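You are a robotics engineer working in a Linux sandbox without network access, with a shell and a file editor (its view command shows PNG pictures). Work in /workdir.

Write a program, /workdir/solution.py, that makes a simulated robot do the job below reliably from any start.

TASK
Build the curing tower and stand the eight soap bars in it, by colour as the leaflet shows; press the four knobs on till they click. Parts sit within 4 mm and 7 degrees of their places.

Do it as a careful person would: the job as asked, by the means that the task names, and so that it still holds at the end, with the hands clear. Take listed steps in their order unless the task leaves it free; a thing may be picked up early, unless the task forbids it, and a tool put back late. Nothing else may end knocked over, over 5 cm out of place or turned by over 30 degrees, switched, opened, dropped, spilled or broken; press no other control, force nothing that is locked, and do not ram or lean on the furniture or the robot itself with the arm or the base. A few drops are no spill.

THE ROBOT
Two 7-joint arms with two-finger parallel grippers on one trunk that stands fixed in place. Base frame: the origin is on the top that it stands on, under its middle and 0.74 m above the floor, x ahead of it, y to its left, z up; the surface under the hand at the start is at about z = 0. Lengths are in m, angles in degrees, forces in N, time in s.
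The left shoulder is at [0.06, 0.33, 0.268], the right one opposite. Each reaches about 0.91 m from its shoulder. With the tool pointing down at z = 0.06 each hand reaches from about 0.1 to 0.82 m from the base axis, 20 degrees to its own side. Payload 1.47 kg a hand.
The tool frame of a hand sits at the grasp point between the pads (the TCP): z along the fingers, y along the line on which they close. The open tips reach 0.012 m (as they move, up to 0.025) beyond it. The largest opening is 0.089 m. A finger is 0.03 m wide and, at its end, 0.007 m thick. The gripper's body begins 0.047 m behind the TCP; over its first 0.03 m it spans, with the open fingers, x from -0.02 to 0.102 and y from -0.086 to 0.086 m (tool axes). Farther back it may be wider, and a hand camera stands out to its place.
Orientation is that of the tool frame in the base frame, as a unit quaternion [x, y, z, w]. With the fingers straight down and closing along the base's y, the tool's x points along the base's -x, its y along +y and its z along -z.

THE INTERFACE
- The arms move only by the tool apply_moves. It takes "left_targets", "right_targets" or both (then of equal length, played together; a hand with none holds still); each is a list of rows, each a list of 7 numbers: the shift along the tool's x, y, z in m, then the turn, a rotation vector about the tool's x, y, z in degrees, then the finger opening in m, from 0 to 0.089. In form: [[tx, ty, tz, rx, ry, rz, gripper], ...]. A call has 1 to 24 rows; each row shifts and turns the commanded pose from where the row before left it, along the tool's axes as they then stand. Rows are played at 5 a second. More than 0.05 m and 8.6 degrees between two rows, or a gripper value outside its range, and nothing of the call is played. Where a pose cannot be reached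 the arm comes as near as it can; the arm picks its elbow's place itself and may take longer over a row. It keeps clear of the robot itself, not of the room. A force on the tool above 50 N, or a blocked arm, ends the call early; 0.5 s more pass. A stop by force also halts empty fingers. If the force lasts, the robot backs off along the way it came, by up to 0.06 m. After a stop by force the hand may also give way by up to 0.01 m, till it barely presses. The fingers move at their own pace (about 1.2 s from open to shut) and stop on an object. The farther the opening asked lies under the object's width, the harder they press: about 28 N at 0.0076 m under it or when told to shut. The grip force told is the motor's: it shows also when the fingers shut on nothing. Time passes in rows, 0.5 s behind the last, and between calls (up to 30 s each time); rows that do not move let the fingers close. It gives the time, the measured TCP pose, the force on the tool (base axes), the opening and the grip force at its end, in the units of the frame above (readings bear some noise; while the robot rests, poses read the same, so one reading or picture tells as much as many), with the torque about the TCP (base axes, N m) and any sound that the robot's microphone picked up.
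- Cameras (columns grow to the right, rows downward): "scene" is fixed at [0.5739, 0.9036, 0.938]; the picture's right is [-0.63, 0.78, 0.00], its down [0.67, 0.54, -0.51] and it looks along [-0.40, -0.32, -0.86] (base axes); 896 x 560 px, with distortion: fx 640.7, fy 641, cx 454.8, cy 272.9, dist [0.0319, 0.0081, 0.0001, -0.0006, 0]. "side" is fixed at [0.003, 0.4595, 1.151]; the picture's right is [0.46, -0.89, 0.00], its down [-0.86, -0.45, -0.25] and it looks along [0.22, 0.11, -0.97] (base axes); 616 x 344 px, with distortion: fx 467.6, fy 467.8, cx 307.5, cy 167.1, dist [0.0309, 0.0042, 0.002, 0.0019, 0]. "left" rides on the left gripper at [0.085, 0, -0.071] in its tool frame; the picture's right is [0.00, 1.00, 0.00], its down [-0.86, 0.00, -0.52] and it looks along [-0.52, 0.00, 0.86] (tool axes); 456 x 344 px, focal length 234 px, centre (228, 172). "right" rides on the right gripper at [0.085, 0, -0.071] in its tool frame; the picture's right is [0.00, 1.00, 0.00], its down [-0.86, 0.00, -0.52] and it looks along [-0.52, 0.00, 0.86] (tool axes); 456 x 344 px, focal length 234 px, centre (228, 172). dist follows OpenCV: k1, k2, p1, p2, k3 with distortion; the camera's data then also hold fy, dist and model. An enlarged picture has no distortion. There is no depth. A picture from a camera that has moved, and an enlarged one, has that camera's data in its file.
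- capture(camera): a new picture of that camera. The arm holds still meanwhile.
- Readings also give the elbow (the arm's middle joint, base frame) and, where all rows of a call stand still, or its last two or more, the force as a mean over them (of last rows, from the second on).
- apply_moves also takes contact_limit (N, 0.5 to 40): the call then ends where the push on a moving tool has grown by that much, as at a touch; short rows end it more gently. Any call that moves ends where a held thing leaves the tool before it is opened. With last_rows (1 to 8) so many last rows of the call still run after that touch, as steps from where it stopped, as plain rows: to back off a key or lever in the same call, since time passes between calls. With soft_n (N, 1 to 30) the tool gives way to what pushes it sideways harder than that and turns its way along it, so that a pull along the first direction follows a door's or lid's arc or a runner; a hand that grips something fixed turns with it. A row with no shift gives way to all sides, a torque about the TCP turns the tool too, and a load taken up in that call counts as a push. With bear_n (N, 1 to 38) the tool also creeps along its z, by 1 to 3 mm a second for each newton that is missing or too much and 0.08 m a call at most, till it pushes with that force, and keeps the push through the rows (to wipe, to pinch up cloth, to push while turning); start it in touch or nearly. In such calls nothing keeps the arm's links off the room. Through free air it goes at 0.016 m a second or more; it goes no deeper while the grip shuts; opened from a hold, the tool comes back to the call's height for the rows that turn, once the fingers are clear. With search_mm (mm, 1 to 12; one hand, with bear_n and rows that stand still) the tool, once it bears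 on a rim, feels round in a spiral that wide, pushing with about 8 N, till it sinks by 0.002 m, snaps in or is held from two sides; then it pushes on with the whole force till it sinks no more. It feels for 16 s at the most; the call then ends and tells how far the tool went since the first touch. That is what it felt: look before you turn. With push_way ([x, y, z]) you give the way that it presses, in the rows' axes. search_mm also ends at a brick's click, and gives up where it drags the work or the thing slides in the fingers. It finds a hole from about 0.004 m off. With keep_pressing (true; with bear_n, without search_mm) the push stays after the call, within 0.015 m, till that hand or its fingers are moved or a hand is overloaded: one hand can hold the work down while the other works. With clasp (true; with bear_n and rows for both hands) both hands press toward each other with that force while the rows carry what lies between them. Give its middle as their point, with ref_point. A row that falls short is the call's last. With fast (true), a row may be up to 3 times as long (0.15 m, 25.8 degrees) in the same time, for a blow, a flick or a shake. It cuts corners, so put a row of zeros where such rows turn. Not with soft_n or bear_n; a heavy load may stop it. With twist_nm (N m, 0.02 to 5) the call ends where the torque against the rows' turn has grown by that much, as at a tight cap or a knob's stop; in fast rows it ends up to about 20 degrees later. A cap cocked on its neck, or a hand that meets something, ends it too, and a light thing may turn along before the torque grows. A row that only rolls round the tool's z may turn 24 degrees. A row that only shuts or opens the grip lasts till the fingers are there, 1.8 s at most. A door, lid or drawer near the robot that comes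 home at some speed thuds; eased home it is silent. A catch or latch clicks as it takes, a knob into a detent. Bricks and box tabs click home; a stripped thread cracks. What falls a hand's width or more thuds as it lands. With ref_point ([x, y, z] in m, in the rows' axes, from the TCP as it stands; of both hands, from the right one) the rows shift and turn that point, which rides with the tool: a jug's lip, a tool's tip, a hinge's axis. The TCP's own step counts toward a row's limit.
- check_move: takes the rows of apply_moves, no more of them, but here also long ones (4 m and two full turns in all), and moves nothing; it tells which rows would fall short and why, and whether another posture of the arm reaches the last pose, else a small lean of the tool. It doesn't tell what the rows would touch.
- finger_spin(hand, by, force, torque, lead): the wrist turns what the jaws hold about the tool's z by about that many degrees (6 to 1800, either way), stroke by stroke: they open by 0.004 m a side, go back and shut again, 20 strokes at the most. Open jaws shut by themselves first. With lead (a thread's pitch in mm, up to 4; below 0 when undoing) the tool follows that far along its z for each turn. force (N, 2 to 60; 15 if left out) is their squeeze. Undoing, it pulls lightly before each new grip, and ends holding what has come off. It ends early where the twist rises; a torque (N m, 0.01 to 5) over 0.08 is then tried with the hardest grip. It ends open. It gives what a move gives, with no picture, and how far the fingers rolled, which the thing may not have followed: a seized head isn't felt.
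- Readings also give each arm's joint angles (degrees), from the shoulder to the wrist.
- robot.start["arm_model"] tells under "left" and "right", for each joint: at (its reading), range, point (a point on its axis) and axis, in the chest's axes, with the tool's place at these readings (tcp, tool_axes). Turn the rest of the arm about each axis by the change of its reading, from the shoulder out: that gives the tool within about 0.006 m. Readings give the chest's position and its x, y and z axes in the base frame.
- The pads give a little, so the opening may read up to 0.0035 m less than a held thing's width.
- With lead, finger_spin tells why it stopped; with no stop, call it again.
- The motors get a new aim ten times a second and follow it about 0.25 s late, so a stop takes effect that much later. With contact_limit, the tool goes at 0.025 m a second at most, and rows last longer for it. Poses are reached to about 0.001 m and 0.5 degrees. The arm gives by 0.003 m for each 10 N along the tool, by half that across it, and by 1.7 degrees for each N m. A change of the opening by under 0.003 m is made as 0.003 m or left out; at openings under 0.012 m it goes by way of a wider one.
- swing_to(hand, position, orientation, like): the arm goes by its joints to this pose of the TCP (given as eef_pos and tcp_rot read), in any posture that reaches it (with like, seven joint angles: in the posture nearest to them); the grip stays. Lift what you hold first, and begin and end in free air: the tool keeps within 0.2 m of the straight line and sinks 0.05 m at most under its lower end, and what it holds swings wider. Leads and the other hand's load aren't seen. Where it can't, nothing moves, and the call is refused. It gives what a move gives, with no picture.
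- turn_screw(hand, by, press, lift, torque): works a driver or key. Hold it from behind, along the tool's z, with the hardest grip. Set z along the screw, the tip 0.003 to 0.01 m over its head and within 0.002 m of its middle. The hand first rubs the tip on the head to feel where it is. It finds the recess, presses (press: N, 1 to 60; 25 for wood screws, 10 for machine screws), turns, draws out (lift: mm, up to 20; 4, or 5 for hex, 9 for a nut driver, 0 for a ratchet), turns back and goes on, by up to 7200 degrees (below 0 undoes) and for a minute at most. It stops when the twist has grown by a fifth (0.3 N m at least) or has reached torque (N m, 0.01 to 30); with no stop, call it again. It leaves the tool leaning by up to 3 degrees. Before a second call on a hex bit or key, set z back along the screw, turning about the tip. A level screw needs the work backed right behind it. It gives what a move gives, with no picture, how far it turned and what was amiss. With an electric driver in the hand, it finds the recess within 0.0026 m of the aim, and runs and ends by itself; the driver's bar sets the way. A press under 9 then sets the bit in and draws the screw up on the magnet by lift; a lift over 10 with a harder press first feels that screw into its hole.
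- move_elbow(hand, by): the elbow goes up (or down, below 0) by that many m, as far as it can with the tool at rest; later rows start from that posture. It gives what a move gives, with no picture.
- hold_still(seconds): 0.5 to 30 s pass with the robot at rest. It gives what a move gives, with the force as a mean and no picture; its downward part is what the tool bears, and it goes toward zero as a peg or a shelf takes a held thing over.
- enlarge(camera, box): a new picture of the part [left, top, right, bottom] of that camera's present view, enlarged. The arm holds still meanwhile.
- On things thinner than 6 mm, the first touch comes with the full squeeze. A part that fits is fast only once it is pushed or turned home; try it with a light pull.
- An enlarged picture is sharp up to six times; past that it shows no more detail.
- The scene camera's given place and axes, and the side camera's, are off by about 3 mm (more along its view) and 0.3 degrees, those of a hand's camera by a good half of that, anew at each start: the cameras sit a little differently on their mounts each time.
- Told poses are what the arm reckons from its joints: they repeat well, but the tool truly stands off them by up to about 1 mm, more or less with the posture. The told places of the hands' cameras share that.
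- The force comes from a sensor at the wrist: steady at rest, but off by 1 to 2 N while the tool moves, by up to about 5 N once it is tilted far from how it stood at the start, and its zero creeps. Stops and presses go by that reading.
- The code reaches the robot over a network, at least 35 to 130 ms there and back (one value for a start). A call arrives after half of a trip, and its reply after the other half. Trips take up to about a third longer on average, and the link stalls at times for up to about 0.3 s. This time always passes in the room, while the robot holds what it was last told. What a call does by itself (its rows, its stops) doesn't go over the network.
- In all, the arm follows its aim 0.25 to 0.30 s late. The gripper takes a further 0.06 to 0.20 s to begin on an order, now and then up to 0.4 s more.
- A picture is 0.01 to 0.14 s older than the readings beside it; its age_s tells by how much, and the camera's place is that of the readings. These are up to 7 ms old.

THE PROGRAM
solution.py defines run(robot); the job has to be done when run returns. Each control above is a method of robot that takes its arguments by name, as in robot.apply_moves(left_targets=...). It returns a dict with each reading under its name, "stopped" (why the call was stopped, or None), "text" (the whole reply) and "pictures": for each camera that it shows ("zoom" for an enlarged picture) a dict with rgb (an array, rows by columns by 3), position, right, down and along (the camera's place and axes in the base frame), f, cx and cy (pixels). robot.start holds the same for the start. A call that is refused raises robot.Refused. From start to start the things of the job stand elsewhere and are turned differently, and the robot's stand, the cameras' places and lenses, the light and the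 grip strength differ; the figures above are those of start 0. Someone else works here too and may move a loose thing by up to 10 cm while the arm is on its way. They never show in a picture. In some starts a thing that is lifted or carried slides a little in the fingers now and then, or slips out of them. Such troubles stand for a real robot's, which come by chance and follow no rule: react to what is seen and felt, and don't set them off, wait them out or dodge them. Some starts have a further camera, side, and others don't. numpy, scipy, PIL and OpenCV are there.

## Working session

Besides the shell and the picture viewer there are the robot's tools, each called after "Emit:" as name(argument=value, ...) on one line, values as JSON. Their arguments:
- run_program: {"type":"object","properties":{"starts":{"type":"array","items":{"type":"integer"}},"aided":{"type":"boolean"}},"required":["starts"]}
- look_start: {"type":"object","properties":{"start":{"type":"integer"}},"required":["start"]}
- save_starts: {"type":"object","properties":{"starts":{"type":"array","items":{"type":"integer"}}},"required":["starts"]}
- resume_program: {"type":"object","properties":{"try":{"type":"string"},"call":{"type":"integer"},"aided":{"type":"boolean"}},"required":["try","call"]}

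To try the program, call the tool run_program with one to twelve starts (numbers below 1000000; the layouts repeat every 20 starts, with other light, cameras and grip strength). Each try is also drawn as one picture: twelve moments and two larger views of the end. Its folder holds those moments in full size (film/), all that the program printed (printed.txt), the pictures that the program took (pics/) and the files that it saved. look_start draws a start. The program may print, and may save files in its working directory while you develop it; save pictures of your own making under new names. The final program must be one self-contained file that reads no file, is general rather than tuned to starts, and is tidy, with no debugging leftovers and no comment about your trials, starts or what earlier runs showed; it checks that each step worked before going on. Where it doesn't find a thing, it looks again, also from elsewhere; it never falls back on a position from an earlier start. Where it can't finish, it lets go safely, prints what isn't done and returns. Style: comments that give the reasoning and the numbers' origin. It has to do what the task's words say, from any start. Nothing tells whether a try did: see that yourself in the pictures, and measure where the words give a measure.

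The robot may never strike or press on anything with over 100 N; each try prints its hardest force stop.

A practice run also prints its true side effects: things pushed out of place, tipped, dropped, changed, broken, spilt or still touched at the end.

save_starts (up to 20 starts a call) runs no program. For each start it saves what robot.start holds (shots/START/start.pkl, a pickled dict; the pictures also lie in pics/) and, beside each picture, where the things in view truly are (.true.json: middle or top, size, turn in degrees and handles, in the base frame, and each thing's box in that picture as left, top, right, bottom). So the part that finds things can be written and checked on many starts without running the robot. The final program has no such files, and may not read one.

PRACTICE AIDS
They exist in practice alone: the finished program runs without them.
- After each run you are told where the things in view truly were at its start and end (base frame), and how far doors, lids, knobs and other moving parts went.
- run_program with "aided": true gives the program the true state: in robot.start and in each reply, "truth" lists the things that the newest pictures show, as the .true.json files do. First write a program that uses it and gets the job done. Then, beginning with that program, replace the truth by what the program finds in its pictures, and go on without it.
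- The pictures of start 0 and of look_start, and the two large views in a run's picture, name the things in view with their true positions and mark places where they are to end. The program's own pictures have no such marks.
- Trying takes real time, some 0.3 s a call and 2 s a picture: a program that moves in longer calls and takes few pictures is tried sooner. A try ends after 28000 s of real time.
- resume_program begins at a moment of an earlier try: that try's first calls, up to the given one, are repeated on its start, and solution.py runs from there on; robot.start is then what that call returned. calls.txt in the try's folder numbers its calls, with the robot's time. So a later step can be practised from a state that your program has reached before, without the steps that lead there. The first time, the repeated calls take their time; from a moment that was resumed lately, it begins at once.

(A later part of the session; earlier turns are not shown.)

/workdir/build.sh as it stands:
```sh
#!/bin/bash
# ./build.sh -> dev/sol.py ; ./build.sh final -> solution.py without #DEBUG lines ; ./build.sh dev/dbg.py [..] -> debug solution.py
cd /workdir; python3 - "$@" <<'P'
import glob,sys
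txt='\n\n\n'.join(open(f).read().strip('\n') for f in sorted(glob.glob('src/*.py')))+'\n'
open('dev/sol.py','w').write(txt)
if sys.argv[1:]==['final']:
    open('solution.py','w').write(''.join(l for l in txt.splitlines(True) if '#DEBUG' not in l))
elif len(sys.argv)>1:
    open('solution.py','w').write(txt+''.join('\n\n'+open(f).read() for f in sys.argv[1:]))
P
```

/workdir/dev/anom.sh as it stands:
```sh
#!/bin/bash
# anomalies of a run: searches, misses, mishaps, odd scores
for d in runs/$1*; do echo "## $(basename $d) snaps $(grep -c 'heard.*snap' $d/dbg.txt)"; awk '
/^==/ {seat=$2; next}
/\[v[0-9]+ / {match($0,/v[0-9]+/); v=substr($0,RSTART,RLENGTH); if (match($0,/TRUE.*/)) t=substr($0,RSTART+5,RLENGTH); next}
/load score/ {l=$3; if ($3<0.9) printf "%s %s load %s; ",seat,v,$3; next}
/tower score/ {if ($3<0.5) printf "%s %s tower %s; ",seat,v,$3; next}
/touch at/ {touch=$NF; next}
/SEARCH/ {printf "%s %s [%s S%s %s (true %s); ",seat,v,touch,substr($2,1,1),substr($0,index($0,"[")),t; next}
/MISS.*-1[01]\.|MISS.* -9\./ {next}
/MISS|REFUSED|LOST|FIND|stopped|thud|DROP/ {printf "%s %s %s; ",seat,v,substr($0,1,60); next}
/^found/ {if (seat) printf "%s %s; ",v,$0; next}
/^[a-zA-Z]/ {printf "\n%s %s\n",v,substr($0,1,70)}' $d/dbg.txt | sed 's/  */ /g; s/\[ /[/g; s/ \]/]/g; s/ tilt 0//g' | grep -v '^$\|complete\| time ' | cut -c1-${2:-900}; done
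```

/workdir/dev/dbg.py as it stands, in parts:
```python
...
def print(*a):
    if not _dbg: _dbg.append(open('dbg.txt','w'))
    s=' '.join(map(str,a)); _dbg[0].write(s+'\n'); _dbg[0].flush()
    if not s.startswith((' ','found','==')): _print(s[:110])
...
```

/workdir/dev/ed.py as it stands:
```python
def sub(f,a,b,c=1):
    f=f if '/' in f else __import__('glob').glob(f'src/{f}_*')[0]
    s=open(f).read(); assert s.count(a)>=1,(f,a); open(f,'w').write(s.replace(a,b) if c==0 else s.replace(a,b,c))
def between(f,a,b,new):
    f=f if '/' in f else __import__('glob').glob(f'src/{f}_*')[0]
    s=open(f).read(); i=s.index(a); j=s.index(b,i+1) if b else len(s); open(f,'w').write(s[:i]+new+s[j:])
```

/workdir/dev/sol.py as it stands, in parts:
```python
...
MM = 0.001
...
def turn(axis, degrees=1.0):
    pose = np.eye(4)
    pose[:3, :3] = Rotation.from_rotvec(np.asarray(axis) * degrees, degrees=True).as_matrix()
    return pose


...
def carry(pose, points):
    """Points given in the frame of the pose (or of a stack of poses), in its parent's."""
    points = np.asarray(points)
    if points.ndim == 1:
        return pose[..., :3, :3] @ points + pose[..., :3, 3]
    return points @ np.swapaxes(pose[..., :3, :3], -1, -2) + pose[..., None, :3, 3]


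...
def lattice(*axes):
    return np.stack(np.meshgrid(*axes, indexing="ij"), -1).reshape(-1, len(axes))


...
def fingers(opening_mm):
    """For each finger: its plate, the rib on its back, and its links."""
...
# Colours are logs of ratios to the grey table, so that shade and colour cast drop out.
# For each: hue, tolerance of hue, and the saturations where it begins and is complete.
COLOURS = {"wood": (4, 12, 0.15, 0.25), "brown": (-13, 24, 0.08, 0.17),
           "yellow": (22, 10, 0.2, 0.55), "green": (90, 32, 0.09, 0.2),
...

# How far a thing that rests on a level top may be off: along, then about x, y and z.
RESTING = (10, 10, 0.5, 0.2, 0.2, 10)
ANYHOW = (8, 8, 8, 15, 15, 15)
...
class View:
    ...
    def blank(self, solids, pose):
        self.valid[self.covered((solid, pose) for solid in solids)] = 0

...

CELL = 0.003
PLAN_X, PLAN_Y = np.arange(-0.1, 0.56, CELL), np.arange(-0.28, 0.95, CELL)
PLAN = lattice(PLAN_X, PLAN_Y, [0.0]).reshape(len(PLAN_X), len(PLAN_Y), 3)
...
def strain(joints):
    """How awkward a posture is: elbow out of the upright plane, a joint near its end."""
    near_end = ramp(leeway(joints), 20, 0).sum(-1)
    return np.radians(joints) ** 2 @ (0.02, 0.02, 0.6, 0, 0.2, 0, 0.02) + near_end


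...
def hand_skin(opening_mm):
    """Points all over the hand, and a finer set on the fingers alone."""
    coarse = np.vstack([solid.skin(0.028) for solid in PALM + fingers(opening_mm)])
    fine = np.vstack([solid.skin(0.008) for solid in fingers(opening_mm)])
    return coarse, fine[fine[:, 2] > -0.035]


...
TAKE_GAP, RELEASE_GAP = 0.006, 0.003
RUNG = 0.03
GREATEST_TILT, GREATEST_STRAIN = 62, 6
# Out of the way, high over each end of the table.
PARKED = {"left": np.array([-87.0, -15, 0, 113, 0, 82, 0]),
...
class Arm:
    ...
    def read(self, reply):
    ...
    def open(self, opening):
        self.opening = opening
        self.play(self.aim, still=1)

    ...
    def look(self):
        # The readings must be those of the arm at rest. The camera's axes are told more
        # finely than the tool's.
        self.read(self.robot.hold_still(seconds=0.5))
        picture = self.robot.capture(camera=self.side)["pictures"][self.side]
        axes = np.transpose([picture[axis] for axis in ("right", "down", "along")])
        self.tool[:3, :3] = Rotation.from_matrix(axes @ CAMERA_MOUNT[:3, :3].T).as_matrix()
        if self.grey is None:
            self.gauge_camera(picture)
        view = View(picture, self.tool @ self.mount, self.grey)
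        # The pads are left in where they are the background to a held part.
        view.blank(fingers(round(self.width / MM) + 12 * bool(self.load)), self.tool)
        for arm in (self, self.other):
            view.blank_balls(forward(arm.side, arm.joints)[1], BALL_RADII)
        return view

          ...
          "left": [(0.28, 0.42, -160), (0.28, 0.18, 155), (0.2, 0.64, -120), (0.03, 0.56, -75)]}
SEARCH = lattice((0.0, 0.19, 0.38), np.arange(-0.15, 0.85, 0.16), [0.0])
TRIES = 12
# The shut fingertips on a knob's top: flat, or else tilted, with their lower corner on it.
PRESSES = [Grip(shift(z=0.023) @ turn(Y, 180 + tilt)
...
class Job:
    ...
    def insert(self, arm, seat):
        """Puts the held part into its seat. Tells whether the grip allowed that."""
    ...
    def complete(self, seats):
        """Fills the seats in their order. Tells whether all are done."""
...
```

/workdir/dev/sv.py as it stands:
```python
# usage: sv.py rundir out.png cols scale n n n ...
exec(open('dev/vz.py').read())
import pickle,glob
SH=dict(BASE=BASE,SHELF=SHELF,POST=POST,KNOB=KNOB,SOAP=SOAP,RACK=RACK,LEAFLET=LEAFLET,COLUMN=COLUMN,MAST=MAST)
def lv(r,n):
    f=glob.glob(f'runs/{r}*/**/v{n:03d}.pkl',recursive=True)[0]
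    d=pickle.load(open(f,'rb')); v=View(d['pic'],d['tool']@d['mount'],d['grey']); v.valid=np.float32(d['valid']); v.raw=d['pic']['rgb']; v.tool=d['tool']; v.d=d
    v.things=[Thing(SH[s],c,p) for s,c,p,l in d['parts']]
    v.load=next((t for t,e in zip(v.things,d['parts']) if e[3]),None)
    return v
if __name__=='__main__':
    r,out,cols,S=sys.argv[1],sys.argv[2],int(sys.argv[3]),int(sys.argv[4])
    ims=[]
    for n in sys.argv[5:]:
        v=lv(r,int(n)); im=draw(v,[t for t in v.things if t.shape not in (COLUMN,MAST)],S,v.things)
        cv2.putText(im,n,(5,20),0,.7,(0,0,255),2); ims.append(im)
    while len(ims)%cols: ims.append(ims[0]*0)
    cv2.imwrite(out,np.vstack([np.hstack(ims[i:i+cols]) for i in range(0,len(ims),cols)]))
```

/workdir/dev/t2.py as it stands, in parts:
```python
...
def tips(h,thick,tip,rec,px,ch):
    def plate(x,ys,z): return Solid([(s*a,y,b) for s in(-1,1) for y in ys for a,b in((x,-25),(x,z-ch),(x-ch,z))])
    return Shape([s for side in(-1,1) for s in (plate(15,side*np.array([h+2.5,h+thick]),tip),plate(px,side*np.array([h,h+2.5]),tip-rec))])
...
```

Emit:
run_program(starts=[90,91,92,93,94,95,96,97,98,99], aided=true)

```text
start 90: the program ran to its end; ended at 826 s after 494 calls; force stops 0; side effects: none; picture: runs/034_start90/film.png
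truly, at the start (base frame, m): tower base middle [0.221, 0.296, 0.017], turned -87.0 degrees; slatted shelf middle [0.363, 0.283, 0.019], turned -90.0 degrees; tower post middle [0.233, 0.11, 0.066], turned -94.0 degrees; tower post middle [0.229, 0.058, 0.066], turned -94.0 degrees; tower post middle [0.225, 0.007, 0.066], turned -94.0 degrees; tower post middle [0.221, -0.045, 0.066], turned -94.0 degrees; purple soap bar middle [0.113, 0.445, 0.024], turned -109.0 degrees; green soap bar middle [0.26, 0.471, 0.024], turned 92.0 degrees; green soap bar middle [0.093, 0.589, 0.024], turned -12.0 degrees; purple soap bar middle [0.345, 0.575, 0.024], turned 11.0 degrees; yellow soap bar middle [0.189, 0.529, 0.024], turned -83.0 degrees; pink soap bar middle [0.266, 0.565, 0.024], turned 164.0 degrees; pink soap bar middle [0.192, 0.571, 0.024], turned -88.0 degrees; yellow soap bar middle [0.345, 0.45, 0.024], turned 97.0 degrees; post knob middle [0.118, 0.16, 0.012], turned -9.0 degrees; post knob middle [0.008, 0.135, 0.012], turned 67.0 degrees
truly, at the end (base frame, m): tower base middle [0.221, 0.296, 0.017], turned -87.0 degrees; slatted shelf middle [0.221, 0.296, 0.123], turned -87.0 degrees; tower post middle [0.258, 0.19, 0.072], turned -50.0 degrees; tower post middle [0.196, 0.187, 0.072], turned -40.0 degrees; tower post middle [0.247, 0.406, 0.072], turned 3.0 degrees; tower post middle [0.185, 0.403, 0.072], turned -51.0 degrees; purple soap bar middle [0.218, 0.362, 0.041], turned -87.0 degrees; green soap bar middle [0.223, 0.273, 0.041], turned 93.0 degrees; green soap bar middle [0.219, 0.32, 0.041], turned -88.0 degrees; purple soap bar middle [0.225, 0.231, 0.041], turned -87.0 degrees; yellow soap bar middle [0.218, 0.361, 0.137], turned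 -87.0 degrees; pink soap bar middle [0.223, 0.271, 0.137], turned 93.0 degrees; pink soap bar middle [0.221, 0.32, 0.137], turned -87.0 degrees; yellow soap bar middle [0.225, 0.23, 0.137], turned 93.0 degrees; post knob middle [0.185, 0.403, 0.132], turned 149.0 degrees; post knob middle [0.247, 0.406, 0.132], turned -118.0 degrees
The tower is complete.
time 826 looks 70 cpu 139

start 91: the program ran to its end; ended at 889 s after 496 calls; force stops 0; side effects: none; picture: runs/034_start91/film.png
truly, at the start (base frame, m): tower base middle [0.199, 0.412, 0.017], turned 100.0 degrees; slatted shelf middle [0.39, 0.367, 0.019], turned -80.0 degrees; tower post middle [0.242, 0.23, 0.066], turned -89.0 degrees; tower post middle [0.242, 0.178, 0.066], turned -89.0 degrees; tower post middle [0.243, 0.126, 0.066], turned -89.0 degrees; tower post middle [0.243, 0.074, 0.066], turned -89.0 degrees; purple soap bar middle [0.237, 0.578, 0.024], turned -90.0 degrees; green soap bar middle [0.382, 0.622, 0.024], turned -90.0 degrees; green soap bar middle [0.159, 0.729, 0.024], turned -43.0 degrees; purple soap bar middle [0.292, 0.658, 0.024], turned -89.0 degrees; yellow soap bar middle [0.197, 0.625, 0.024], turned -76.0 degrees; pink soap bar middle [0.338, 0.721, 0.024], turned -36.0 degrees; pink soap bar middle [0.057, 0.627, 0.024], turned 163.0 degrees; yellow soap bar middle [0.352, 0.55, 0.024], turned -34.0 degrees; post knob middle [0.314, 0.196, 0.012], turned -34.0 degrees; post knob middle [0.163, 0.221, 0.012], turned 63.0 degrees
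truly, at the end (base frame, m): tower base middle [0.199, 0.412, 0.017], turned 100.0 degrees; slatted shelf middle [0.2, 0.412, 0.123], turned -80.0 degrees; tower post middle [0.248, 0.31, 0.072], turned -67.0 degrees; tower post middle [0.187, 0.3, 0.072], turned -51.0 degrees; tower post middle [0.211, 0.524, 0.072], turned -4.0 degrees; tower post middle [0.151, 0.514, 0.072], turned 21.0 degrees; purple soap bar middle [0.211, 0.348, 0.041], turned -80.0 degrees; green soap bar middle [0.204, 0.388, 0.041], turned -81.0 degrees; green soap bar middle [0.195, 0.435, 0.041], turned 100.0 degrees; purple soap bar middle [0.188, 0.477, 0.041], turned -80.0 degrees; yellow soap bar middle [0.189, 0.477, 0.137], turned -80.0 degrees; pink soap bar middle [0.196, 0.435, 0.137], turned -80.0 degrees; pink soap bar middle [0.204, 0.389, 0.137], turned 100.0 degrees; yellow soap bar middle [0.212, 0.347, 0.137], turned -80.0 degrees; post knob middle [0.248, 0.31, 0.132], turned -9.0 degrees; post knob middle [0.211, 0.524, 0.132], turned 130.0 degrees
The tower is complete.
time 889 looks 70 cpu 212

start 92: the program ran to its end; ended at 999 s after 589 calls; force stops 0; side effects: none; picture: runs/034_start92/film.png
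truly, at the start (base frame, m): tower base middle [0.206, 0.305, 0.017], turned -85.0 degrees; slatted shelf middle [0.358, 0.296, 0.019], turned -80.0 degrees; tower post middle [0.257, 0.096, 0.066], turned -90.0 degrees; tower post middle [0.256, 0.044, 0.066], turned -90.0 degrees; tower post middle [0.256, -0.008, 0.066], turned -90.0 degrees; tower post middle [0.256, -0.06, 0.066], turned -90.0 degrees; purple soap bar middle [0.087, 0.431, 0.024], turned -71.0 degrees; green soap bar middle [0.399, 0.538, 0.024], turned -141.0 degrees; green soap bar middle [0.119, 0.521, 0.024], turned -72.0 degrees; purple soap bar middle [0.292, 0.538, 0.024], turned 146.0 degrees; yellow soap bar middle [0.221, 0.52, 0.024], turned -108.0 degrees; pink soap bar middle [0.323, 0.614, 0.024], turned 0.0 degrees; pink soap bar middle [0.188, 0.579, 0.024], turned -90.0 degrees; yellow soap bar middle [0.372, 0.458, 0.024], turned 95.0 degrees; post knob middle [0.2, 0.04, 0.012], turned 158.0 degrees; post knob middle [0.102, 0.223, 0.012], turned -101.0 degrees
truly, at the end (base frame, m): tower base middle [0.206, 0.305, 0.017], turned -85.0 degrees; slatted shelf middle [0.207, 0.305, 0.123], turned -85.0 degrees; tower post middle [0.247, 0.2, 0.072], turned -50.0 degrees; tower post middle [0.185, 0.195, 0.072], turned -35.0 degrees; tower post middle [0.227, 0.416, 0.072], turned -40.0 degrees; tower post middle [0.165, 0.41, 0.072], turned 124.0 degrees; purple soap bar middle [0.199, 0.371, 0.041], turned -84.0 degrees; green soap bar middle [0.204, 0.329, 0.041], turned -85.0 degrees; green soap bar middle [0.208, 0.281, 0.041], turned -85.0 degrees; purple soap bar middle [0.212, 0.24, 0.041], turned 95.0 degrees; yellow soap bar middle [0.201, 0.371, 0.137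], turned -85.0 degrees; pink soap bar middle [0.205, 0.328, 0.137], turned -85.0 degrees; pink soap bar middle [0.209, 0.281, 0.137], turned 95.0 degrees; yellow soap bar middle [0.213, 0.239, 0.137], turned 95.0 degrees; post knob middle [0.247, 0.2, 0.132], turned 163.0 degrees; post knob middle [0.165, 0.41, 0.132], turned 54.0 degrees
green bar: the part slipped out of the fingers
pink bar: the part slipped out of the fingers
The tower is complete.
time 999 looks 93 cpu 238

start 93: the program ran to its end; ended at 878 s after 540 calls; force stops 0; side effects: none; picture: runs/034_start93/film.png
truly, at the start (base frame, m): tower base middle [0.215, 0.3, 0.017], turned -90.0 degrees; slatted shelf middle [0.367, 0.306, 0.019], turned -95.0 degrees; tower post middle [0.237, 0.121, 0.066], turned -113.0 degrees; tower post middle [0.217, 0.073, 0.066], turned -113.0 degrees; tower post middle [0.197, 0.025, 0.066], turned -113.0 degrees; tower post middle [0.176, -0.023, 0.066], turned -113.0 degrees; purple soap bar middle [0.04, 0.481, 0.024], turned 4.0 degrees; green soap bar middle [0.255, 0.556, 0.024], turned 179.0 degrees; green soap bar middle [0.111, 0.535, 0.024], turned -101.0 degrees; purple soap bar middle [0.395, 0.598, 0.024], turned 96.0 degrees; yellow soap bar middle [0.188, 0.492, 0.024], turned -85.0 degrees; pink soap bar middle [0.339, 0.523, 0.024], turned -89.0 degrees; pink soap bar middle [0.12, 0.588, 0.024], turned -96.0 degrees; yellow soap bar middle [0.263, 0.473, 0.024], turned -96.0 degrees; post knob middle [-0.041, 0.064, 0.012], turned -172.0 degrees; post knob middle [0.026, 0.176, 0.012], turned 1.0 degrees
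truly, at the end (base frame, m): tower base middle [0.215, 0.3, 0.017], turned -90.0 degrees; slatted shelf middle [0.215, 0.3, 0.123], turned -90.0 degrees; tower post middle [0.246, 0.192, 0.072], turned -98.0 degrees; tower post middle [0.184, 0.192, 0.072], turned -68.0 degrees; tower post middle [0.246, 0.408, 0.072], turned -13.0 degrees; tower post middle [0.184, 0.408, 0.072], turned -38.0 degrees; purple soap bar middle [0.215, 0.234, 0.041], turned -91.0 degrees; green soap bar middle [0.215, 0.324, 0.041], turned 90.0 degrees; green soap bar middle [0.216, 0.276, 0.041], turned -90.0 degrees; purple soap bar middle [0.215, 0.366, 0.041], turned 90.0 degrees; yellow soap bar middle [0.215, 0.235, 0.137], turned 90.0 degrees; pink soap bar middle [0.215, 0.277, 0.137], turned -90.0 degrees; pink soap bar middle [0.215, 0.324, 0.137], turned -90.0 degrees; yellow soap bar middle [0.214, 0.366, 0.137], turned -90.0 degrees; post knob middle [0.184, 0.408, 0.132], turned 110.0 degrees; post knob middle [0.246, 0.408, 0.132], turned 90.0 degrees
post: the part did not go in
knob: the part does not sit in the hand as it should
The tower is complete.
time 878 looks 85 cpu 189

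start 94: the program ran to its end; ended at 848 s after 520 calls; force stops 0; side effects: none; picture: runs/034_start94/film.png
truly, at the start (base frame, m): tower base middle [0.215, 0.5, 0.017], turned -90.0 degrees; slatted shelf middle [0.356, 0.508, 0.019], turned -84.0 degrees; tower post middle [0.246, 0.321, 0.066], turned -90.0 degrees; tower post middle [0.246, 0.269, 0.066], turned -90.0 degrees; tower post middle [0.246, 0.217, 0.066], turned -90.0 degrees; tower post middle [0.246, 0.165, 0.066], turned -90.0 degrees; purple soap bar middle [0.063, 0.57, 0.024], turned 87.0 degrees; green soap bar middle [0.404, 0.689, 0.024], turned 91.0 degrees; green soap bar middle [0.13, 0.794, 0.024], turned -6.0 degrees; purple soap bar middle [0.358, 0.785, 0.024], turned -79.0 degrees; yellow soap bar middle [0.108, 0.685, 0.024], turned -58.0 degrees; pink soap bar middle [0.281, 0.751, 0.024], turned -122.0 degrees; pink soap bar middle [0.066, 0.757, 0.024], turned -72.0 degrees; yellow soap bar middle [0.202, 0.696, 0.024], turned -80.0 degrees; post knob middle [0.307, 0.282, 0.012], turned -15.0 degrees; post knob middle [0.446, 0.317, 0.012], turned -169.0 degrees
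truly, at the end (base frame, m): tower base middle [0.215, 0.5, 0.017], turned -90.0 degrees; slatted shelf middle [0.214, 0.5, 0.123], turned -90.0 degrees; tower post middle [0.183, 0.392, 0.072], turned -76.0 degrees; tower post middle [0.245, 0.392, 0.072], turned -72.0 degrees; tower post middle [0.246, 0.608, 0.072], turned -75.0 degrees; tower post middle [0.184, 0.608, 0.072], turned 15.0 degrees; purple soap bar middle [0.214, 0.434, 0.041], turned 90.0 degrees; green soap bar middle [0.215, 0.476, 0.041], turned 89.0 degrees; green soap bar middle [0.214, 0.524, 0.041], turned -90.0 degrees; purple soap bar middle [0.214, 0.566, 0.041], turned -90.0 degrees; yellow soap bar middle [0.214, 0.433, 0.137], turned -90.0 degrees; pink soap bar middle [0.214, 0.477, 0.137], turned -90.0 degrees; pink soap bar middle [0.215, 0.525, 0.137], turned -90.0 degrees; yellow soap bar middle [0.215, 0.566, 0.137], turned -90.0 degrees; post knob middle [0.245, 0.391, 0.132], turned 15.0 degrees; post knob middle [0.246, 0.608, 0.132], turned -155.0 degrees
knob: a part is not where it was seen
The tower is complete.
time 848 looks 77 cpu 173

start 95: the program ran to its end; ended at 868 s after 513 calls; force stops 0; side effects: none; picture: runs/034_start95/film.png
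truly, at the start (base frame, m): tower base middle [0.214, 0.197, 0.017], turned -87.0 degrees; slatted shelf middle [0.348, 0.148, 0.019], turned -87.0 degrees; tower post middle [0.123, -0.007, 0.066], turned -63.0 degrees; tower post middle [0.146, -0.054, 0.066], turned -63.0 degrees; tower post middle [0.169, -0.1, 0.066], turned -63.0 degrees; tower post middle [0.193, -0.147, 0.066], turned -63.0 degrees; purple soap bar middle [0.183, 0.363, 0.024], turned -92.0 degrees; green soap bar middle [0.389, 0.35, 0.024], turned -1.0 degrees; green soap bar middle [0.109, 0.544, 0.024], turned 92.0 degrees; purple soap bar middle [0.328, 0.468, 0.024], turned -80.0 degrees; yellow soap bar middle [0.116, 0.415, 0.024], turned -106.0 degrees; pink soap bar middle [0.257, 0.539, 0.024], turned -77.0 degrees; pink soap bar middle [0.219, 0.492, 0.024], turned -94.0 degrees; yellow soap bar middle [0.284, 0.417, 0.024], turned 88.0 degrees; post knob middle [0.297, -0.018, 0.012], turned -95.0 degrees; post knob middle [0.12, 0.184, 0.012], turned -74.0 degrees
truly, at the end (base frame, m): tower base middle [0.215, 0.197, 0.017], turned -86.0 degrees; slatted shelf middle [0.214, 0.196, 0.123], turned -86.0 degrees; tower post middle [0.191, 0.087, 0.072], turned -75.0 degrees; tower post middle [0.239, 0.306, 0.072], turned -149.0 degrees; tower post middle [0.177, 0.302, 0.072], turned -30.0 degrees; tower post middle [0.253, 0.091, 0.072], turned -45.0 degrees; purple soap bar middle [0.21, 0.262, 0.041], turned -87.0 degrees; green soap bar middle [0.216, 0.174, 0.041], turned -86.0 degrees; green soap bar middle [0.213, 0.221, 0.041], turned 94.0 degrees; purple soap bar middle [0.219, 0.131, 0.041], turned -87.0 degrees; yellow soap bar middle [0.21, 0.263, 0.137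], turned 94.0 degrees; pink soap bar middle [0.213, 0.22, 0.137], turned -86.0 degrees; pink soap bar middle [0.216, 0.173, 0.137], turned 93.0 degrees; yellow soap bar middle [0.218, 0.131, 0.137], turned -86.0 degrees; post knob middle [0.253, 0.091, 0.132], turned -88.0 degrees; post knob middle [0.177, 0.302, 0.132], turned 36.0 degrees
The tower is complete.
time 868 looks 72 cpu 182

start 96: the program ran to its end; ended at 850 s after 508 calls; force stops 0; side effects: none; picture: runs/034_start96/film.png
truly, at the start (base frame, m): tower base middle [0.215, 0.4, 0.017], turned -90.0 degrees; slatted shelf middle [0.348, 0.409, 0.019], turned -81.0 degrees; tower post middle [0.275, 0.219, 0.066], turned -97.0 degrees; tower post middle [0.268, 0.167, 0.066], turned -97.0 degrees; tower post middle [0.261, 0.115, 0.066], turned -97.0 degrees; tower post middle [0.255, 0.064, 0.066], turned -97.0 degrees; purple soap bar middle [0.192, 0.567, 0.024], turned 89.0 degrees; green soap bar middle [0.356, 0.628, 0.024], turned -76.0 degrees; green soap bar middle [0.087, 0.687, 0.024], turned -159.0 degrees; purple soap bar middle [0.336, 0.679, 0.024], turned -84.0 degrees; yellow soap bar middle [0.101, 0.534, 0.024], turned 86.0 degrees; pink soap bar middle [0.336, 0.731, 0.024], turned -88.0 degrees; pink soap bar middle [0.169, 0.716, 0.024], turned -94.0 degrees; yellow soap bar middle [0.209, 0.613, 0.024], turned -98.0 degrees; post knob middle [0.157, 0.201, 0.012], turned -92.0 degrees; post knob middle [0.371, 0.1, 0.012], turned 63.0 degrees
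truly, at the end (base frame, m): tower base middle [0.215, 0.4, 0.017], turned -90.0 degrees; slatted shelf middle [0.215, 0.4, 0.123], turned -90.0 degrees; tower post middle [0.246, 0.292, 0.072], turned -56.0 degrees; tower post middle [0.183, 0.292, 0.072], turned -51.0 degrees; tower post middle [0.246, 0.508, 0.072], turned -8.0 degrees; tower post middle [0.184, 0.508, 0.072], turned 11.0 degrees; purple soap bar middle [0.215, 0.334, 0.041], turned 89.0 degrees; green soap bar middle [0.215, 0.376, 0.041], turned 90.0 degrees; green soap bar middle [0.214, 0.424, 0.041], turned -91.0 degrees; purple soap bar middle [0.214, 0.466, 0.041], turned -90.0 degrees; yellow soap bar middle [0.215, 0.466, 0.137], turned 90.0 degrees; pink soap bar middle [0.215, 0.425, 0.137], turned -90.0 degrees; pink soap bar middle [0.215, 0.376, 0.137], turned -90.0 degrees; yellow soap bar middle [0.215, 0.333, 0.137], turned -90.0 degrees; post knob middle [0.184, 0.508, 0.132], turned 13.0 degrees; post knob middle [0.246, 0.508, 0.132], turned 78.0 degrees
The tower is complete.
time 850 looks 72 cpu 160

start 97: the program ran to its end; ended at 771 s after 490 calls; force stops 0; side effects: none; picture: runs/034_start97/film.png
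truly, at the start (base frame, m): tower base middle [0.205, 0.297, 0.017], turned -87.0 degrees; slatted shelf middle [0.341, 0.273, 0.019], turned -96.0 degrees; tower post middle [0.218, 0.12, 0.066], turned -85.0 degrees; tower post middle [0.223, 0.069, 0.066], turned -85.0 degrees; tower post middle [0.227, 0.017, 0.066], turned -85.0 degrees; tower post middle [0.232, -0.035, 0.066], turned -85.0 degrees; purple soap bar middle [0.027, 0.47, 0.024], turned 6.0 degrees; green soap bar middle [0.389, 0.51, 0.024], turned -61.0 degrees; green soap bar middle [0.209, 0.636, 0.024], turned 85.0 degrees; purple soap bar middle [0.162, 0.473, 0.024], turned -93.0 degrees; yellow soap bar middle [0.188, 0.534, 0.024], turned -74.0 degrees; pink soap bar middle [0.343, 0.606, 0.024], turned -155.0 degrees; pink soap bar middle [0.063, 0.58, 0.024], turned -118.0 degrees; yellow soap bar middle [0.299, 0.483, 0.024], turned 110.0 degrees; post knob middle [0.38, 0.447, 0.012], turned 78.0 degrees; post knob middle [0.395, 0.007, 0.012], turned 45.0 degrees
truly, at the end (base frame, m): tower base middle [0.204, 0.297, 0.017], turned -87.0 degrees; slatted shelf middle [0.204, 0.297, 0.123], turned -87.0 degrees; tower post middle [0.24, 0.191, 0.072], turned -68.0 degrees; tower post middle [0.178, 0.188, 0.072], turned -36.0 degrees; tower post middle [0.23, 0.406, 0.072], turned -22.0 degrees; tower post middle [0.168, 0.403, 0.072], turned -6.0 degrees; purple soap bar middle [0.2, 0.363, 0.041], turned -87.0 degrees; green soap bar middle [0.204, 0.273, 0.041], turned 93.0 degrees; green soap bar middle [0.202, 0.321, 0.041], turned 93.0 degrees; purple soap bar middle [0.207, 0.231, 0.041], turned -88.0 degrees; yellow soap bar middle [0.2, 0.363, 0.137], turned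 -87.0 degrees; pink soap bar middle [0.203, 0.321, 0.137], turned -87.0 degrees; pink soap bar middle [0.205, 0.274, 0.137], turned 93.0 degrees; yellow soap bar middle [0.207, 0.231, 0.137], turned 93.0 degrees; post knob middle [0.23, 0.406, 0.132], turned 66.0 degrees; post knob middle [0.178, 0.188, 0.132], turned 48.0 degrees
The tower is complete.
time 770 looks 70 cpu 152

start 98: the program ran to its end; ended at 895 s after 522 calls; force stops 0; side effects: none; picture: runs/034_start98/film.png
truly, at the start (base frame, m): tower base middle [0.123, 0.578, 0.017], turned -175.0 degrees; slatted shelf middle [0.351, 0.491, 0.019], turned -98.0 degrees; tower post middle [0.245, 0.315, 0.066], turned -77.0 degrees; tower post middle [0.257, 0.265, 0.066], turned -77.0 degrees; tower post middle [0.268, 0.214, 0.066], turned -77.0 degrees; tower post middle [0.28, 0.163, 0.066], turned -77.0 degrees; purple soap bar middle [0.232, 0.677, 0.024], turned -75.0 degrees; green soap bar middle [0.376, 0.706, 0.024], turned -121.0 degrees; green soap bar middle [0.109, 0.768, 0.024], turned -70.0 degrees; purple soap bar middle [0.392, 0.777, 0.024], turned -93.0 degrees; yellow soap bar middle [0.127, 0.709, 0.024], turned -100.0 degrees; pink soap bar middle [0.312, 0.792, 0.024], turned -157.0 degrees; pink soap bar middle [0.187, 0.763, 0.024], turned -95.0 degrees; yellow soap bar middle [0.344, 0.654, 0.024], turned 88.0 degrees; post knob middle [0.13, 0.484, 0.012], turned 135.0 degrees; post knob middle [0.159, 0.299, 0.012], turned 97.0 degrees
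truly, at the end (base frame, m): tower base middle [0.123, 0.578, 0.017], turned -175.0 degrees; slatted shelf middle [0.124, 0.578, 0.123], turned 5.0 degrees; tower post middle [0.228, 0.618, 0.072], turned 21.0 degrees; tower post middle [0.018, 0.538, 0.072], turned 66.0 degrees; tower post middle [0.013, 0.6, 0.072], turned 56.0 degrees; tower post middle [0.233, 0.556, 0.072], turned 9.0 degrees; purple soap bar middle [0.057, 0.573, 0.041], turned 5.0 degrees; green soap bar middle [0.147, 0.579, 0.041], turned -175.0 degrees; green soap bar middle [0.099, 0.576, 0.041], turned -175.0 degrees; purple soap bar middle [0.188, 0.583, 0.041], turned -175.0 degrees; yellow soap bar middle [0.058, 0.572, 0.137], turned -175.0 degrees; pink soap bar middle [0.148, 0.58, 0.137], turned -175.0 degrees; pink soap bar middle [0.1, 0.575, 0.137], turned -175.0 degrees; yellow soap bar middle [0.19, 0.583, 0.137], turned -176.0 degrees; post knob middle [0.228, 0.618, 0.132], turned 141.0 degrees; post knob middle [0.233, 0.556, 0.132], turned 135.0 degrees
The tower is complete.
time 895 looks 74 cpu 181

start 99: the program ran to its end; ended at 935 s after 541 calls; force stops 0; side effects: none; picture: runs/034_start99/film.png
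truly, at the start (base frame, m): tower base middle [0.215, 0.4, 0.017], turned -90.0 degrees; slatted shelf middle [0.402, 0.298, 0.019], turned -93.0 degrees; tower post middle [0.233, 0.213, 0.066], turned -84.0 degrees; tower post middle [0.238, 0.161, 0.066], turned -84.0 degrees; tower post middle [0.244, 0.11, 0.066], turned -84.0 degrees; tower post middle [0.25, 0.058, 0.066], turned -84.0 degrees; purple soap bar middle [0.021, 0.614, 0.024], turned -119.0 degrees; green soap bar middle [0.385, 0.591, 0.024], turned -70.0 degrees; green soap bar middle [0.12, 0.73, 0.024], turned 46.0 degrees; purple soap bar middle [0.254, 0.73, 0.024], turned 87.0 degrees; yellow soap bar middle [0.133, 0.593, 0.024], turned -114.0 degrees; pink soap bar middle [0.46, 0.687, 0.024], turned -21.0 degrees; pink soap bar middle [0.207, 0.678, 0.024], turned -78.0 degrees; yellow soap bar middle [0.288, 0.589, 0.024], turned -97.0 degrees; post knob middle [0.089, 0.511, 0.012], turned 66.0 degrees; post knob middle [0.074, 0.127, 0.012], turned 77.0 degrees
truly, at the end (base frame, m): tower base middle [0.215, 0.4, 0.017], turned -90.0 degrees; slatted shelf middle [0.215, 0.4, 0.123], turned -90.0 degrees; tower post middle [0.246, 0.292, 0.072], turned -69.0 degrees; tower post middle [0.184, 0.292, 0.072], turned -31.0 degrees; tower post middle [0.247, 0.508, 0.072], turned 11.0 degrees; tower post middle [0.184, 0.508, 0.072], turned 7.0 degrees; purple soap bar middle [0.216, 0.334, 0.041], turned 90.0 degrees; green soap bar middle [0.216, 0.376, 0.041], turned 90.0 degrees; green soap bar middle [0.215, 0.424, 0.041], turned -90.0 degrees; purple soap bar middle [0.215, 0.466, 0.041], turned 90.0 degrees; yellow soap bar middle [0.215, 0.466, 0.137], turned -90.0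 degrees; pink soap bar middle [0.216, 0.424, 0.137], turned -90.0 degrees; pink soap bar middle [0.215, 0.376, 0.137], turned -90.0 degrees; yellow soap bar middle [0.216, 0.334, 0.137], turned -90.0 degrees; post knob middle [0.184, 0.292, 0.132], turned -24.0 degrees; post knob middle [0.246, 0.292, 0.132], turned 137.0 degrees
yellow bar: the part slipped out of the fingers
The tower is complete.
time 935 looks 81 cpu 206
```

```bash
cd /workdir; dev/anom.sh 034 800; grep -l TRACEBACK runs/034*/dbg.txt
```

```text
## 034_start90 snaps 4
post v25 [1.7] SF [-0.1 0.9 0.5] (true [0.9 -0.4 -1.] tilt 1); post v37 [20.5] SF [-3.6 2.6 -0.] (true [0.4 0.5 -0.9] tilt 1); pink v61 [1.5] SF [3.1 -5.7 1.7] (true [0.3 0.2 0.1] tilt 1); 
## 034_start91 snaps 4
post v25 [19.7] SF [0.9 -1. -1.3] (true [-0.2 -0.5 0.3]); post v29 [20.2] SF [0.9 -2.3 -1.] (true [-0.5 0.4 -0.5]); post v37 [20.2] SF [-1.4 2.6 -1.2] (true [0.1 0.2 -0.6]); knob v47 load 0.82; 
## 034_start92 snaps 4
green v11 stopped apply_moves stopped in row 1 (left hand): the he; 
v11 green bar: the part slipped out of the fingers
post v36 [20.1] SF [0. 1.5 -0.9] (true [0.1 -0.2 0.]); post v40 [20.1] SF [-3. 2.4 -1.] (true [-0.1 1.1 -0.7]); knob v64 load 0.63; knob v65 load 0.64; pink v74 stopped apply_moves stopped in row 3 (left hand): the he; 
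v74 pink bar: the part slipped out of the fingers
## 034_start93 snaps 4
post v34 [14.5] SF [6.2 -1.4 11.9] (true [0.9 -0.6 0.2] tilt 1); 
v34 post: the part did not go in
post v36 [17.2] SF [-4.4 -2.7 -3.] (true [-2.5 2.4 -0.2] tilt 1); knob v67 load 0.00; 
v67 knob: the part does not sit in the hand as it should
knob v68 load 0.88; 
## 034_start94 snaps 4
post v26 [20.1] SF [0.5 1.6 -1.2] (true [-1.1 1.1 0.3]); knob v50 LOST white [0.445 0.316 0.012] 0.03; 
v50 knob: a part is not where it was seen
## 034_start95 snaps 4
green v17 [6.2] ST [-0.2 1.4 1.1] (true [0.1 -1.2 -0.5]); post v30 [20.1] SF [3.6 2.4 -1.4] (true [-0.4 0.8 -0.3]); 
## 034_start96 snaps 4
post v26 [20.3] SF [0.3 2. -0.3] (true [0.2 -0.2 0.3]); post v30 [21.2] SF [-5. 4.1 0.1] (true [0.2 0.3 0.3] tilt 1); post v38 [] SF [-2.8 1.4 -0.3] (true [0.6 0.4 0.3] tilt 1); knob v48 load 0.68; knob v49 load 0.85; 
## 034_start97 snaps 4
green v13 [6.8] SF [-2. -1.3 0.8] (true [0.5 0.1 0.1]); green v17 [5.8] SF [0.1 0.8 -0.3] (true [-0.5 1.2 -0.1]); knob v53 load 0.69; knob v54 load 0.69; 
## 034_start98 snaps 4
post v29 [20.2] SF [-3.2 -1.6 0.4] (true [0.7 0.7 0.3]); knob v55 [11.1] SF [-1.1 -3.8 2.9] (true [1.1 0.5 0.4]); pink v65 [1.8] SF [0.6 -4.6 2.] (true [0.6 0.5 -0.2] tilt 1); 
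## 034_start99 snaps 4
post v29 [] SF [-1.4 2.6 -1.2] (true [0.3 1.6 -0.1]); knob v47 load 0.67; knob v48 load 0.82; yellow v67 stopped apply_moves stopped in row 3 (left hand): the he; 
v67 yellow bar: the part slipped out of the fingers
```

```bash
cd /workdir; grep -n -A26 'v32 ' runs/034_start93/dbg.txt | cut -c1-140; echo ...; grep -n -B4 -A22 'v66 ' runs/034_start93/dbg.txt | cut -c1-140; python3 dev/sv.py 034_start93 /tmp/a.png 3 1 33 34 36 66 67 68
```

```text
128:  [v32 t=310 cpu=99]
129-  review brown 0.00 share 0.72 score 0.98 moved [-0.8  0.1]
130-  review brown 0.05 share 0.71 score 0.96 moved [-0.6  0.2]
131-  [v33 t=323 cpu=100] TRUE [0.8 0.1 0.1] tilt 0
132-  load score 1.59 shift [ 0.   0.1 -0. ] turn -0.7
133-  tower score 0.86 shift [-0.4 -0.2 -0.1] turn 0.18
134-  [v34 t=328 cpu=100] TRUE [ 0.9 -0.6  0.2] tilt 1
135-  load score 1.56 shift [7.7 0.2 0. ] turn 2.1
136-  tower score 0.83 shift [-0.4 -0.5 -0.1] turn 0.08
137-  touch at [ 0.2 -0.1 14.5]
138-  PUSH to [ 1.4  0.3 14.2]
139-  SEARCH False to [ 6.2 -1.4 11.9]
140-post: the part did not go in
141-  [v35 t=356 cpu=101] TRUE [-9.1 -1.7  0.3] tilt 9
142-  load score 1.47 shift [-6.3 -4.3 -0.1] turn -8.3
143-  tower score 0.87 shift [ 0.5  0.4 -0.1] turn -0.09
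144-  [v36 t=364 cpu=104] TRUE [-2.5  2.4 -0.2] tilt 1
145-  load score 1.63 shift [-0.   0.1 -0. ] turn 0.2
146-  tower score 0.84 shift [-0.1 -0.3 -0. ] turn 0.07
147-  touch at [ 0.   0.8 17.2]
148-  PUSH to [ 0.1  0.5 11.5]
149-  SEARCH False to [-4.4 -2.7 -3. ]
150-  [v37 t=393 cpu=105]
151-  tower score 0.85 shift [ 0.2  0.2 -0.1] turn -0.13
152-  seated score 0.82 0.82 off [-0.1  0.  -0.5] [-0.1 -0.2 -0. ]
153-== post [0.108 0.031]
154-  take left at [ 0.178 -0.023  0.066] width 0.02 tool [-2.  0. 94.] tilt 7
...
263-    heard snap apply_moves
264-  pressed 20 [3.4 1.2 0.7]
265-== knob [0.108 0.031]
266-  take left at [-0.039  0.064  0.011] width 0.0223 tool [-10.   0.  29.] tilt 8
267:  [v66 t=669 cpu=156]
268-  review white 0.00 share 1.00 score 0.89 moved [-1.6 -1. ]
269-  [v67 t=687 cpu=157] TRUE [-0.3  0.6 -0. ] tilt 0
270-  load score 0.00 shift [0. 0. 0.] turn 0.0
271-knob: the part does not sit in the hand as it should
272-  [v68 t=691 cpu=159] TRUE [-0.1  0.3 -0.2] tilt 0
273-  load score 0.88 shift [-0.  -0.7  0. ] turn 0.0
274-  tower score 0.88 shift [ 1.3 -0.1  0.2] turn 0.06
275-  [v69 t=697 cpu=161] TRUE [-1.1  1.1 -0. ] tilt 0
276-  load score 0.91 shift [-0.  -0.2 -0. ] turn 0.0
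277-  tower score 0.89 shift [ 0.2 -0.   0. ] turn 0.01
278-  touch at [-0.  -0.4  9.2]
279-  PUSH to [-0.1 -0.5  3.2]
280-  knob top at [0.7 0.3 2.2] tilt 0
281-    heard snap apply_moves
282-  pressed 20 [2.4 0.5 0.6]
283-== yellow bar [-0.066  0.   ]
284-  take left at [0.189 0.492 0.024] width 0.056 tool [-6.  0. 44.] tilt 15
285-  [v70 t=724 cpu=165]
286-  review yellow 0.00 share 1.00 score 0.92 moved [-0.6 -0.9]
287-  review yellow 0.08 share 0.91 score 0.87 moved [ 0.1 -0.6]
288-  [v71 t=737 cpu=166] TRUE [-0.7  1.   0.2] tilt 0
289-  load score 1.51 shift [0.  0.4 0. ] turn 0.2
```

View /tmp/a.png

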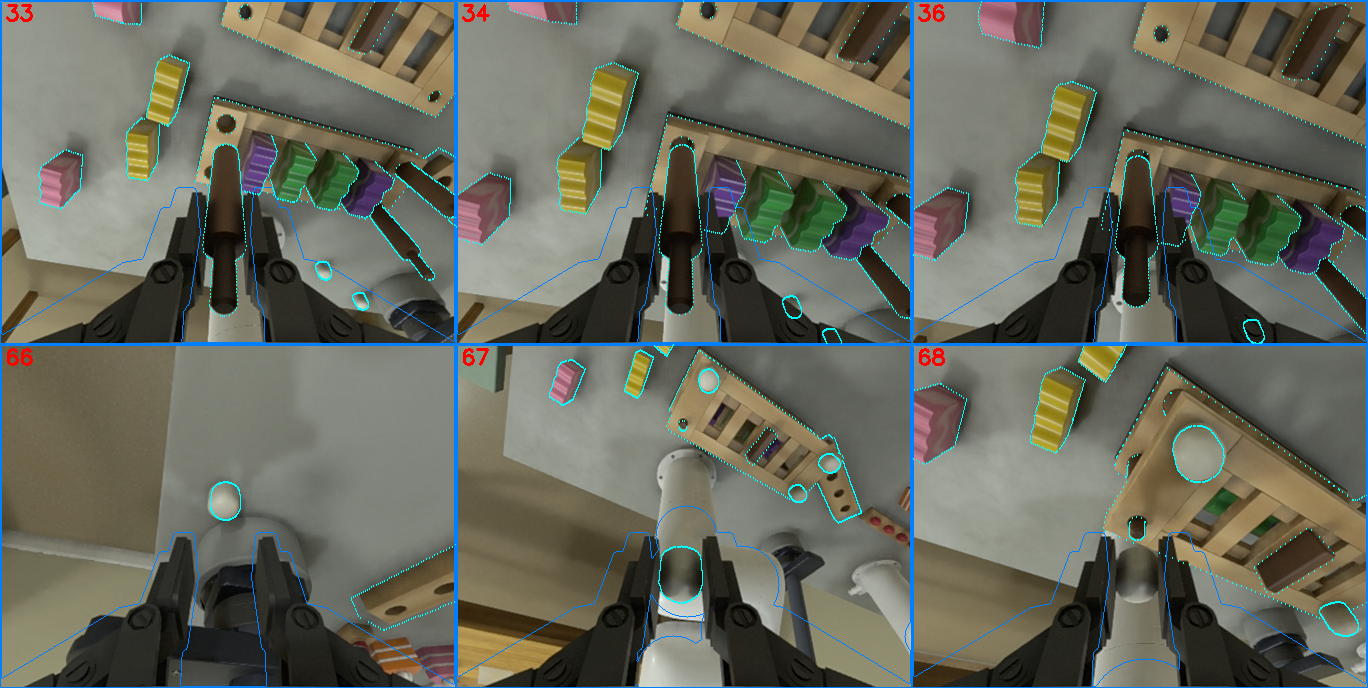

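```bash
cd /workdir; cat > /tmp/e3.py <<'E'
exec(open('dev/ed.py').read())
sub('h','''        # The pads are left in where they are the background to a held part.
        view.blank(fingers(round(self.width / MM) + 12 * bool(self.load)), self.tool)
        for arm in (self, self.other):
''','''        # The pads and the arm's own links are left in where they are behind a held part.
        view.blank(fingers(round(self.width / MM) + 12 * bool(self.load)), self.tool)
        for arm in [self.other] if self.load else [self, self.other]:
''')
sub('d','''# For each: hue, tolerance of hue, and the saturations where it begins and is complete.
''','''# For each, as measured in the hand cameras' pictures: hue, tolerance of hue, and the
# saturations where it begins and is complete.
''')
sub('d','''# How far a thing that rests on a level top may be off: along, then about x, y and z.
''','''# How far a first guess may be off, along x, y and z (mm) and about them: for a thing that
# rests on a level top, and for one that may lie any way.
''')
sub('e','''CELL = 0.003
''','''# A plan of the table, from its near edge to the leaflet. A knob spans 8 of its cells.
CELL = 0.003
''')
sub('g','''RUNG = 0.03
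GREATEST_TILT, GREATEST_STRAIN = 62, 6
''','''# A straight rise is checked at steps of this height, which is less than a link's radius.
RUNG = 0.03
# A hand tilted any more meets the table with its body before the tips get down to a part.
GREATEST_TILT = 62
# This is about the strain of an elbow that is turned right over.
GREATEST_STRAIN = 6
''')
sub('i','''SEARCH = lattice((0.0, 0.19, 0.38), np.arange(-0.15, 0.85, 0.16), [0.0])
TRIES = 12
''','''# Points all over the table, so near that each place is in the pictures of several of them.
SEARCH = lattice((0.0, 0.19, 0.38), np.arange(-0.15, 0.85, 0.16), [0.0])
# For each seat. To stand a fallen part up again takes two or three of them.
TRIES = 12
''')
E
python3 /tmp/e3.py; cat > /tmp/t.py <<'E'
import sys; sys.path.insert(0,'dev')
from sol import *
for j in ([0,0,115,90,0,90,0],[0,0,115,90,170,90,0],[0,0,90,90,150,90,0],[0,0,117,90,100,90,170]): print(j, strain(np.array(j,float)))
# lowest hand point vs tips with tilt
c,f=hand_skin(32)
for t in (40,50,55,60,62,65,70,75):
    T=turn(Y,180+t); T2=turn(Y,180-t)
    print(t,[round((carry(M,c)[:,2].min()-carry(M,f)[:,2].min())*1000) for M in (T,T2)],[round((carry(M,c[c[:,2]<-0.045])[:,2].min()-carry(M,f)[:,2].min())*1000) for M in (T,T2)])
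E
./build.sh; python3 /tmp/t.py
```

```text
[0, 0, 115, 90, 0, 90, 0] 3.1671392260075324
[0, 0, 115, 90, 170, 90, 0] 5.677827912374708
[0, 0, 90, 90, 150, 90, 0] 2.8512190492035927
[0, 0, 117, 90, 100, 90, 170] 4.887248423886287
40 [0, 0] [51, 10]
50 [0, -13] [40, -13]
55 [0, -24] [30, -24]
60 [0, -35] [20, -35]
62 [0, -40] [16, -40]
65 [0, -46] [10, -46]
70 [-1, -56] [-1, -56]
75 [-11, -66] [-11, -66]
```

```bash
cd /workdir; cat > /tmp/e4.py <<'E'
exec(open('dev/ed.py').read())
sub('g','''# A hand tilted any more meets the table with its body before the tips get down to a part.
''','''# At this tilt, the hand's body is only 16 mm higher than its tips.
''')
sub('g','''# This is about the strain of an elbow that is turned right over.
''','''# This is about the strain of a posture with both the upper arm and the forearm rolled over.
''')
E
python3 /tmp/e4.py; ./build.sh final; awk 'length>100' solution.py; grep -c DEBUG solution.py; grep -n "print(" solution.py; python3 -c "import solution"; cp solution.py dev/final_v1.py; md5sum solution.py
```

```text
0
630:def footprint(shape, pose, size):
675:        inside = footprint(shape, turn(Z, yaw) @ rest, size)
2009:            print(f"{name}: {mishap}")
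2059:        print("Not done: " + ", ".join(not_done) if not_done else "The tower is complete.")
3b6e95cec011d84464725102146a0877  solution.py
```

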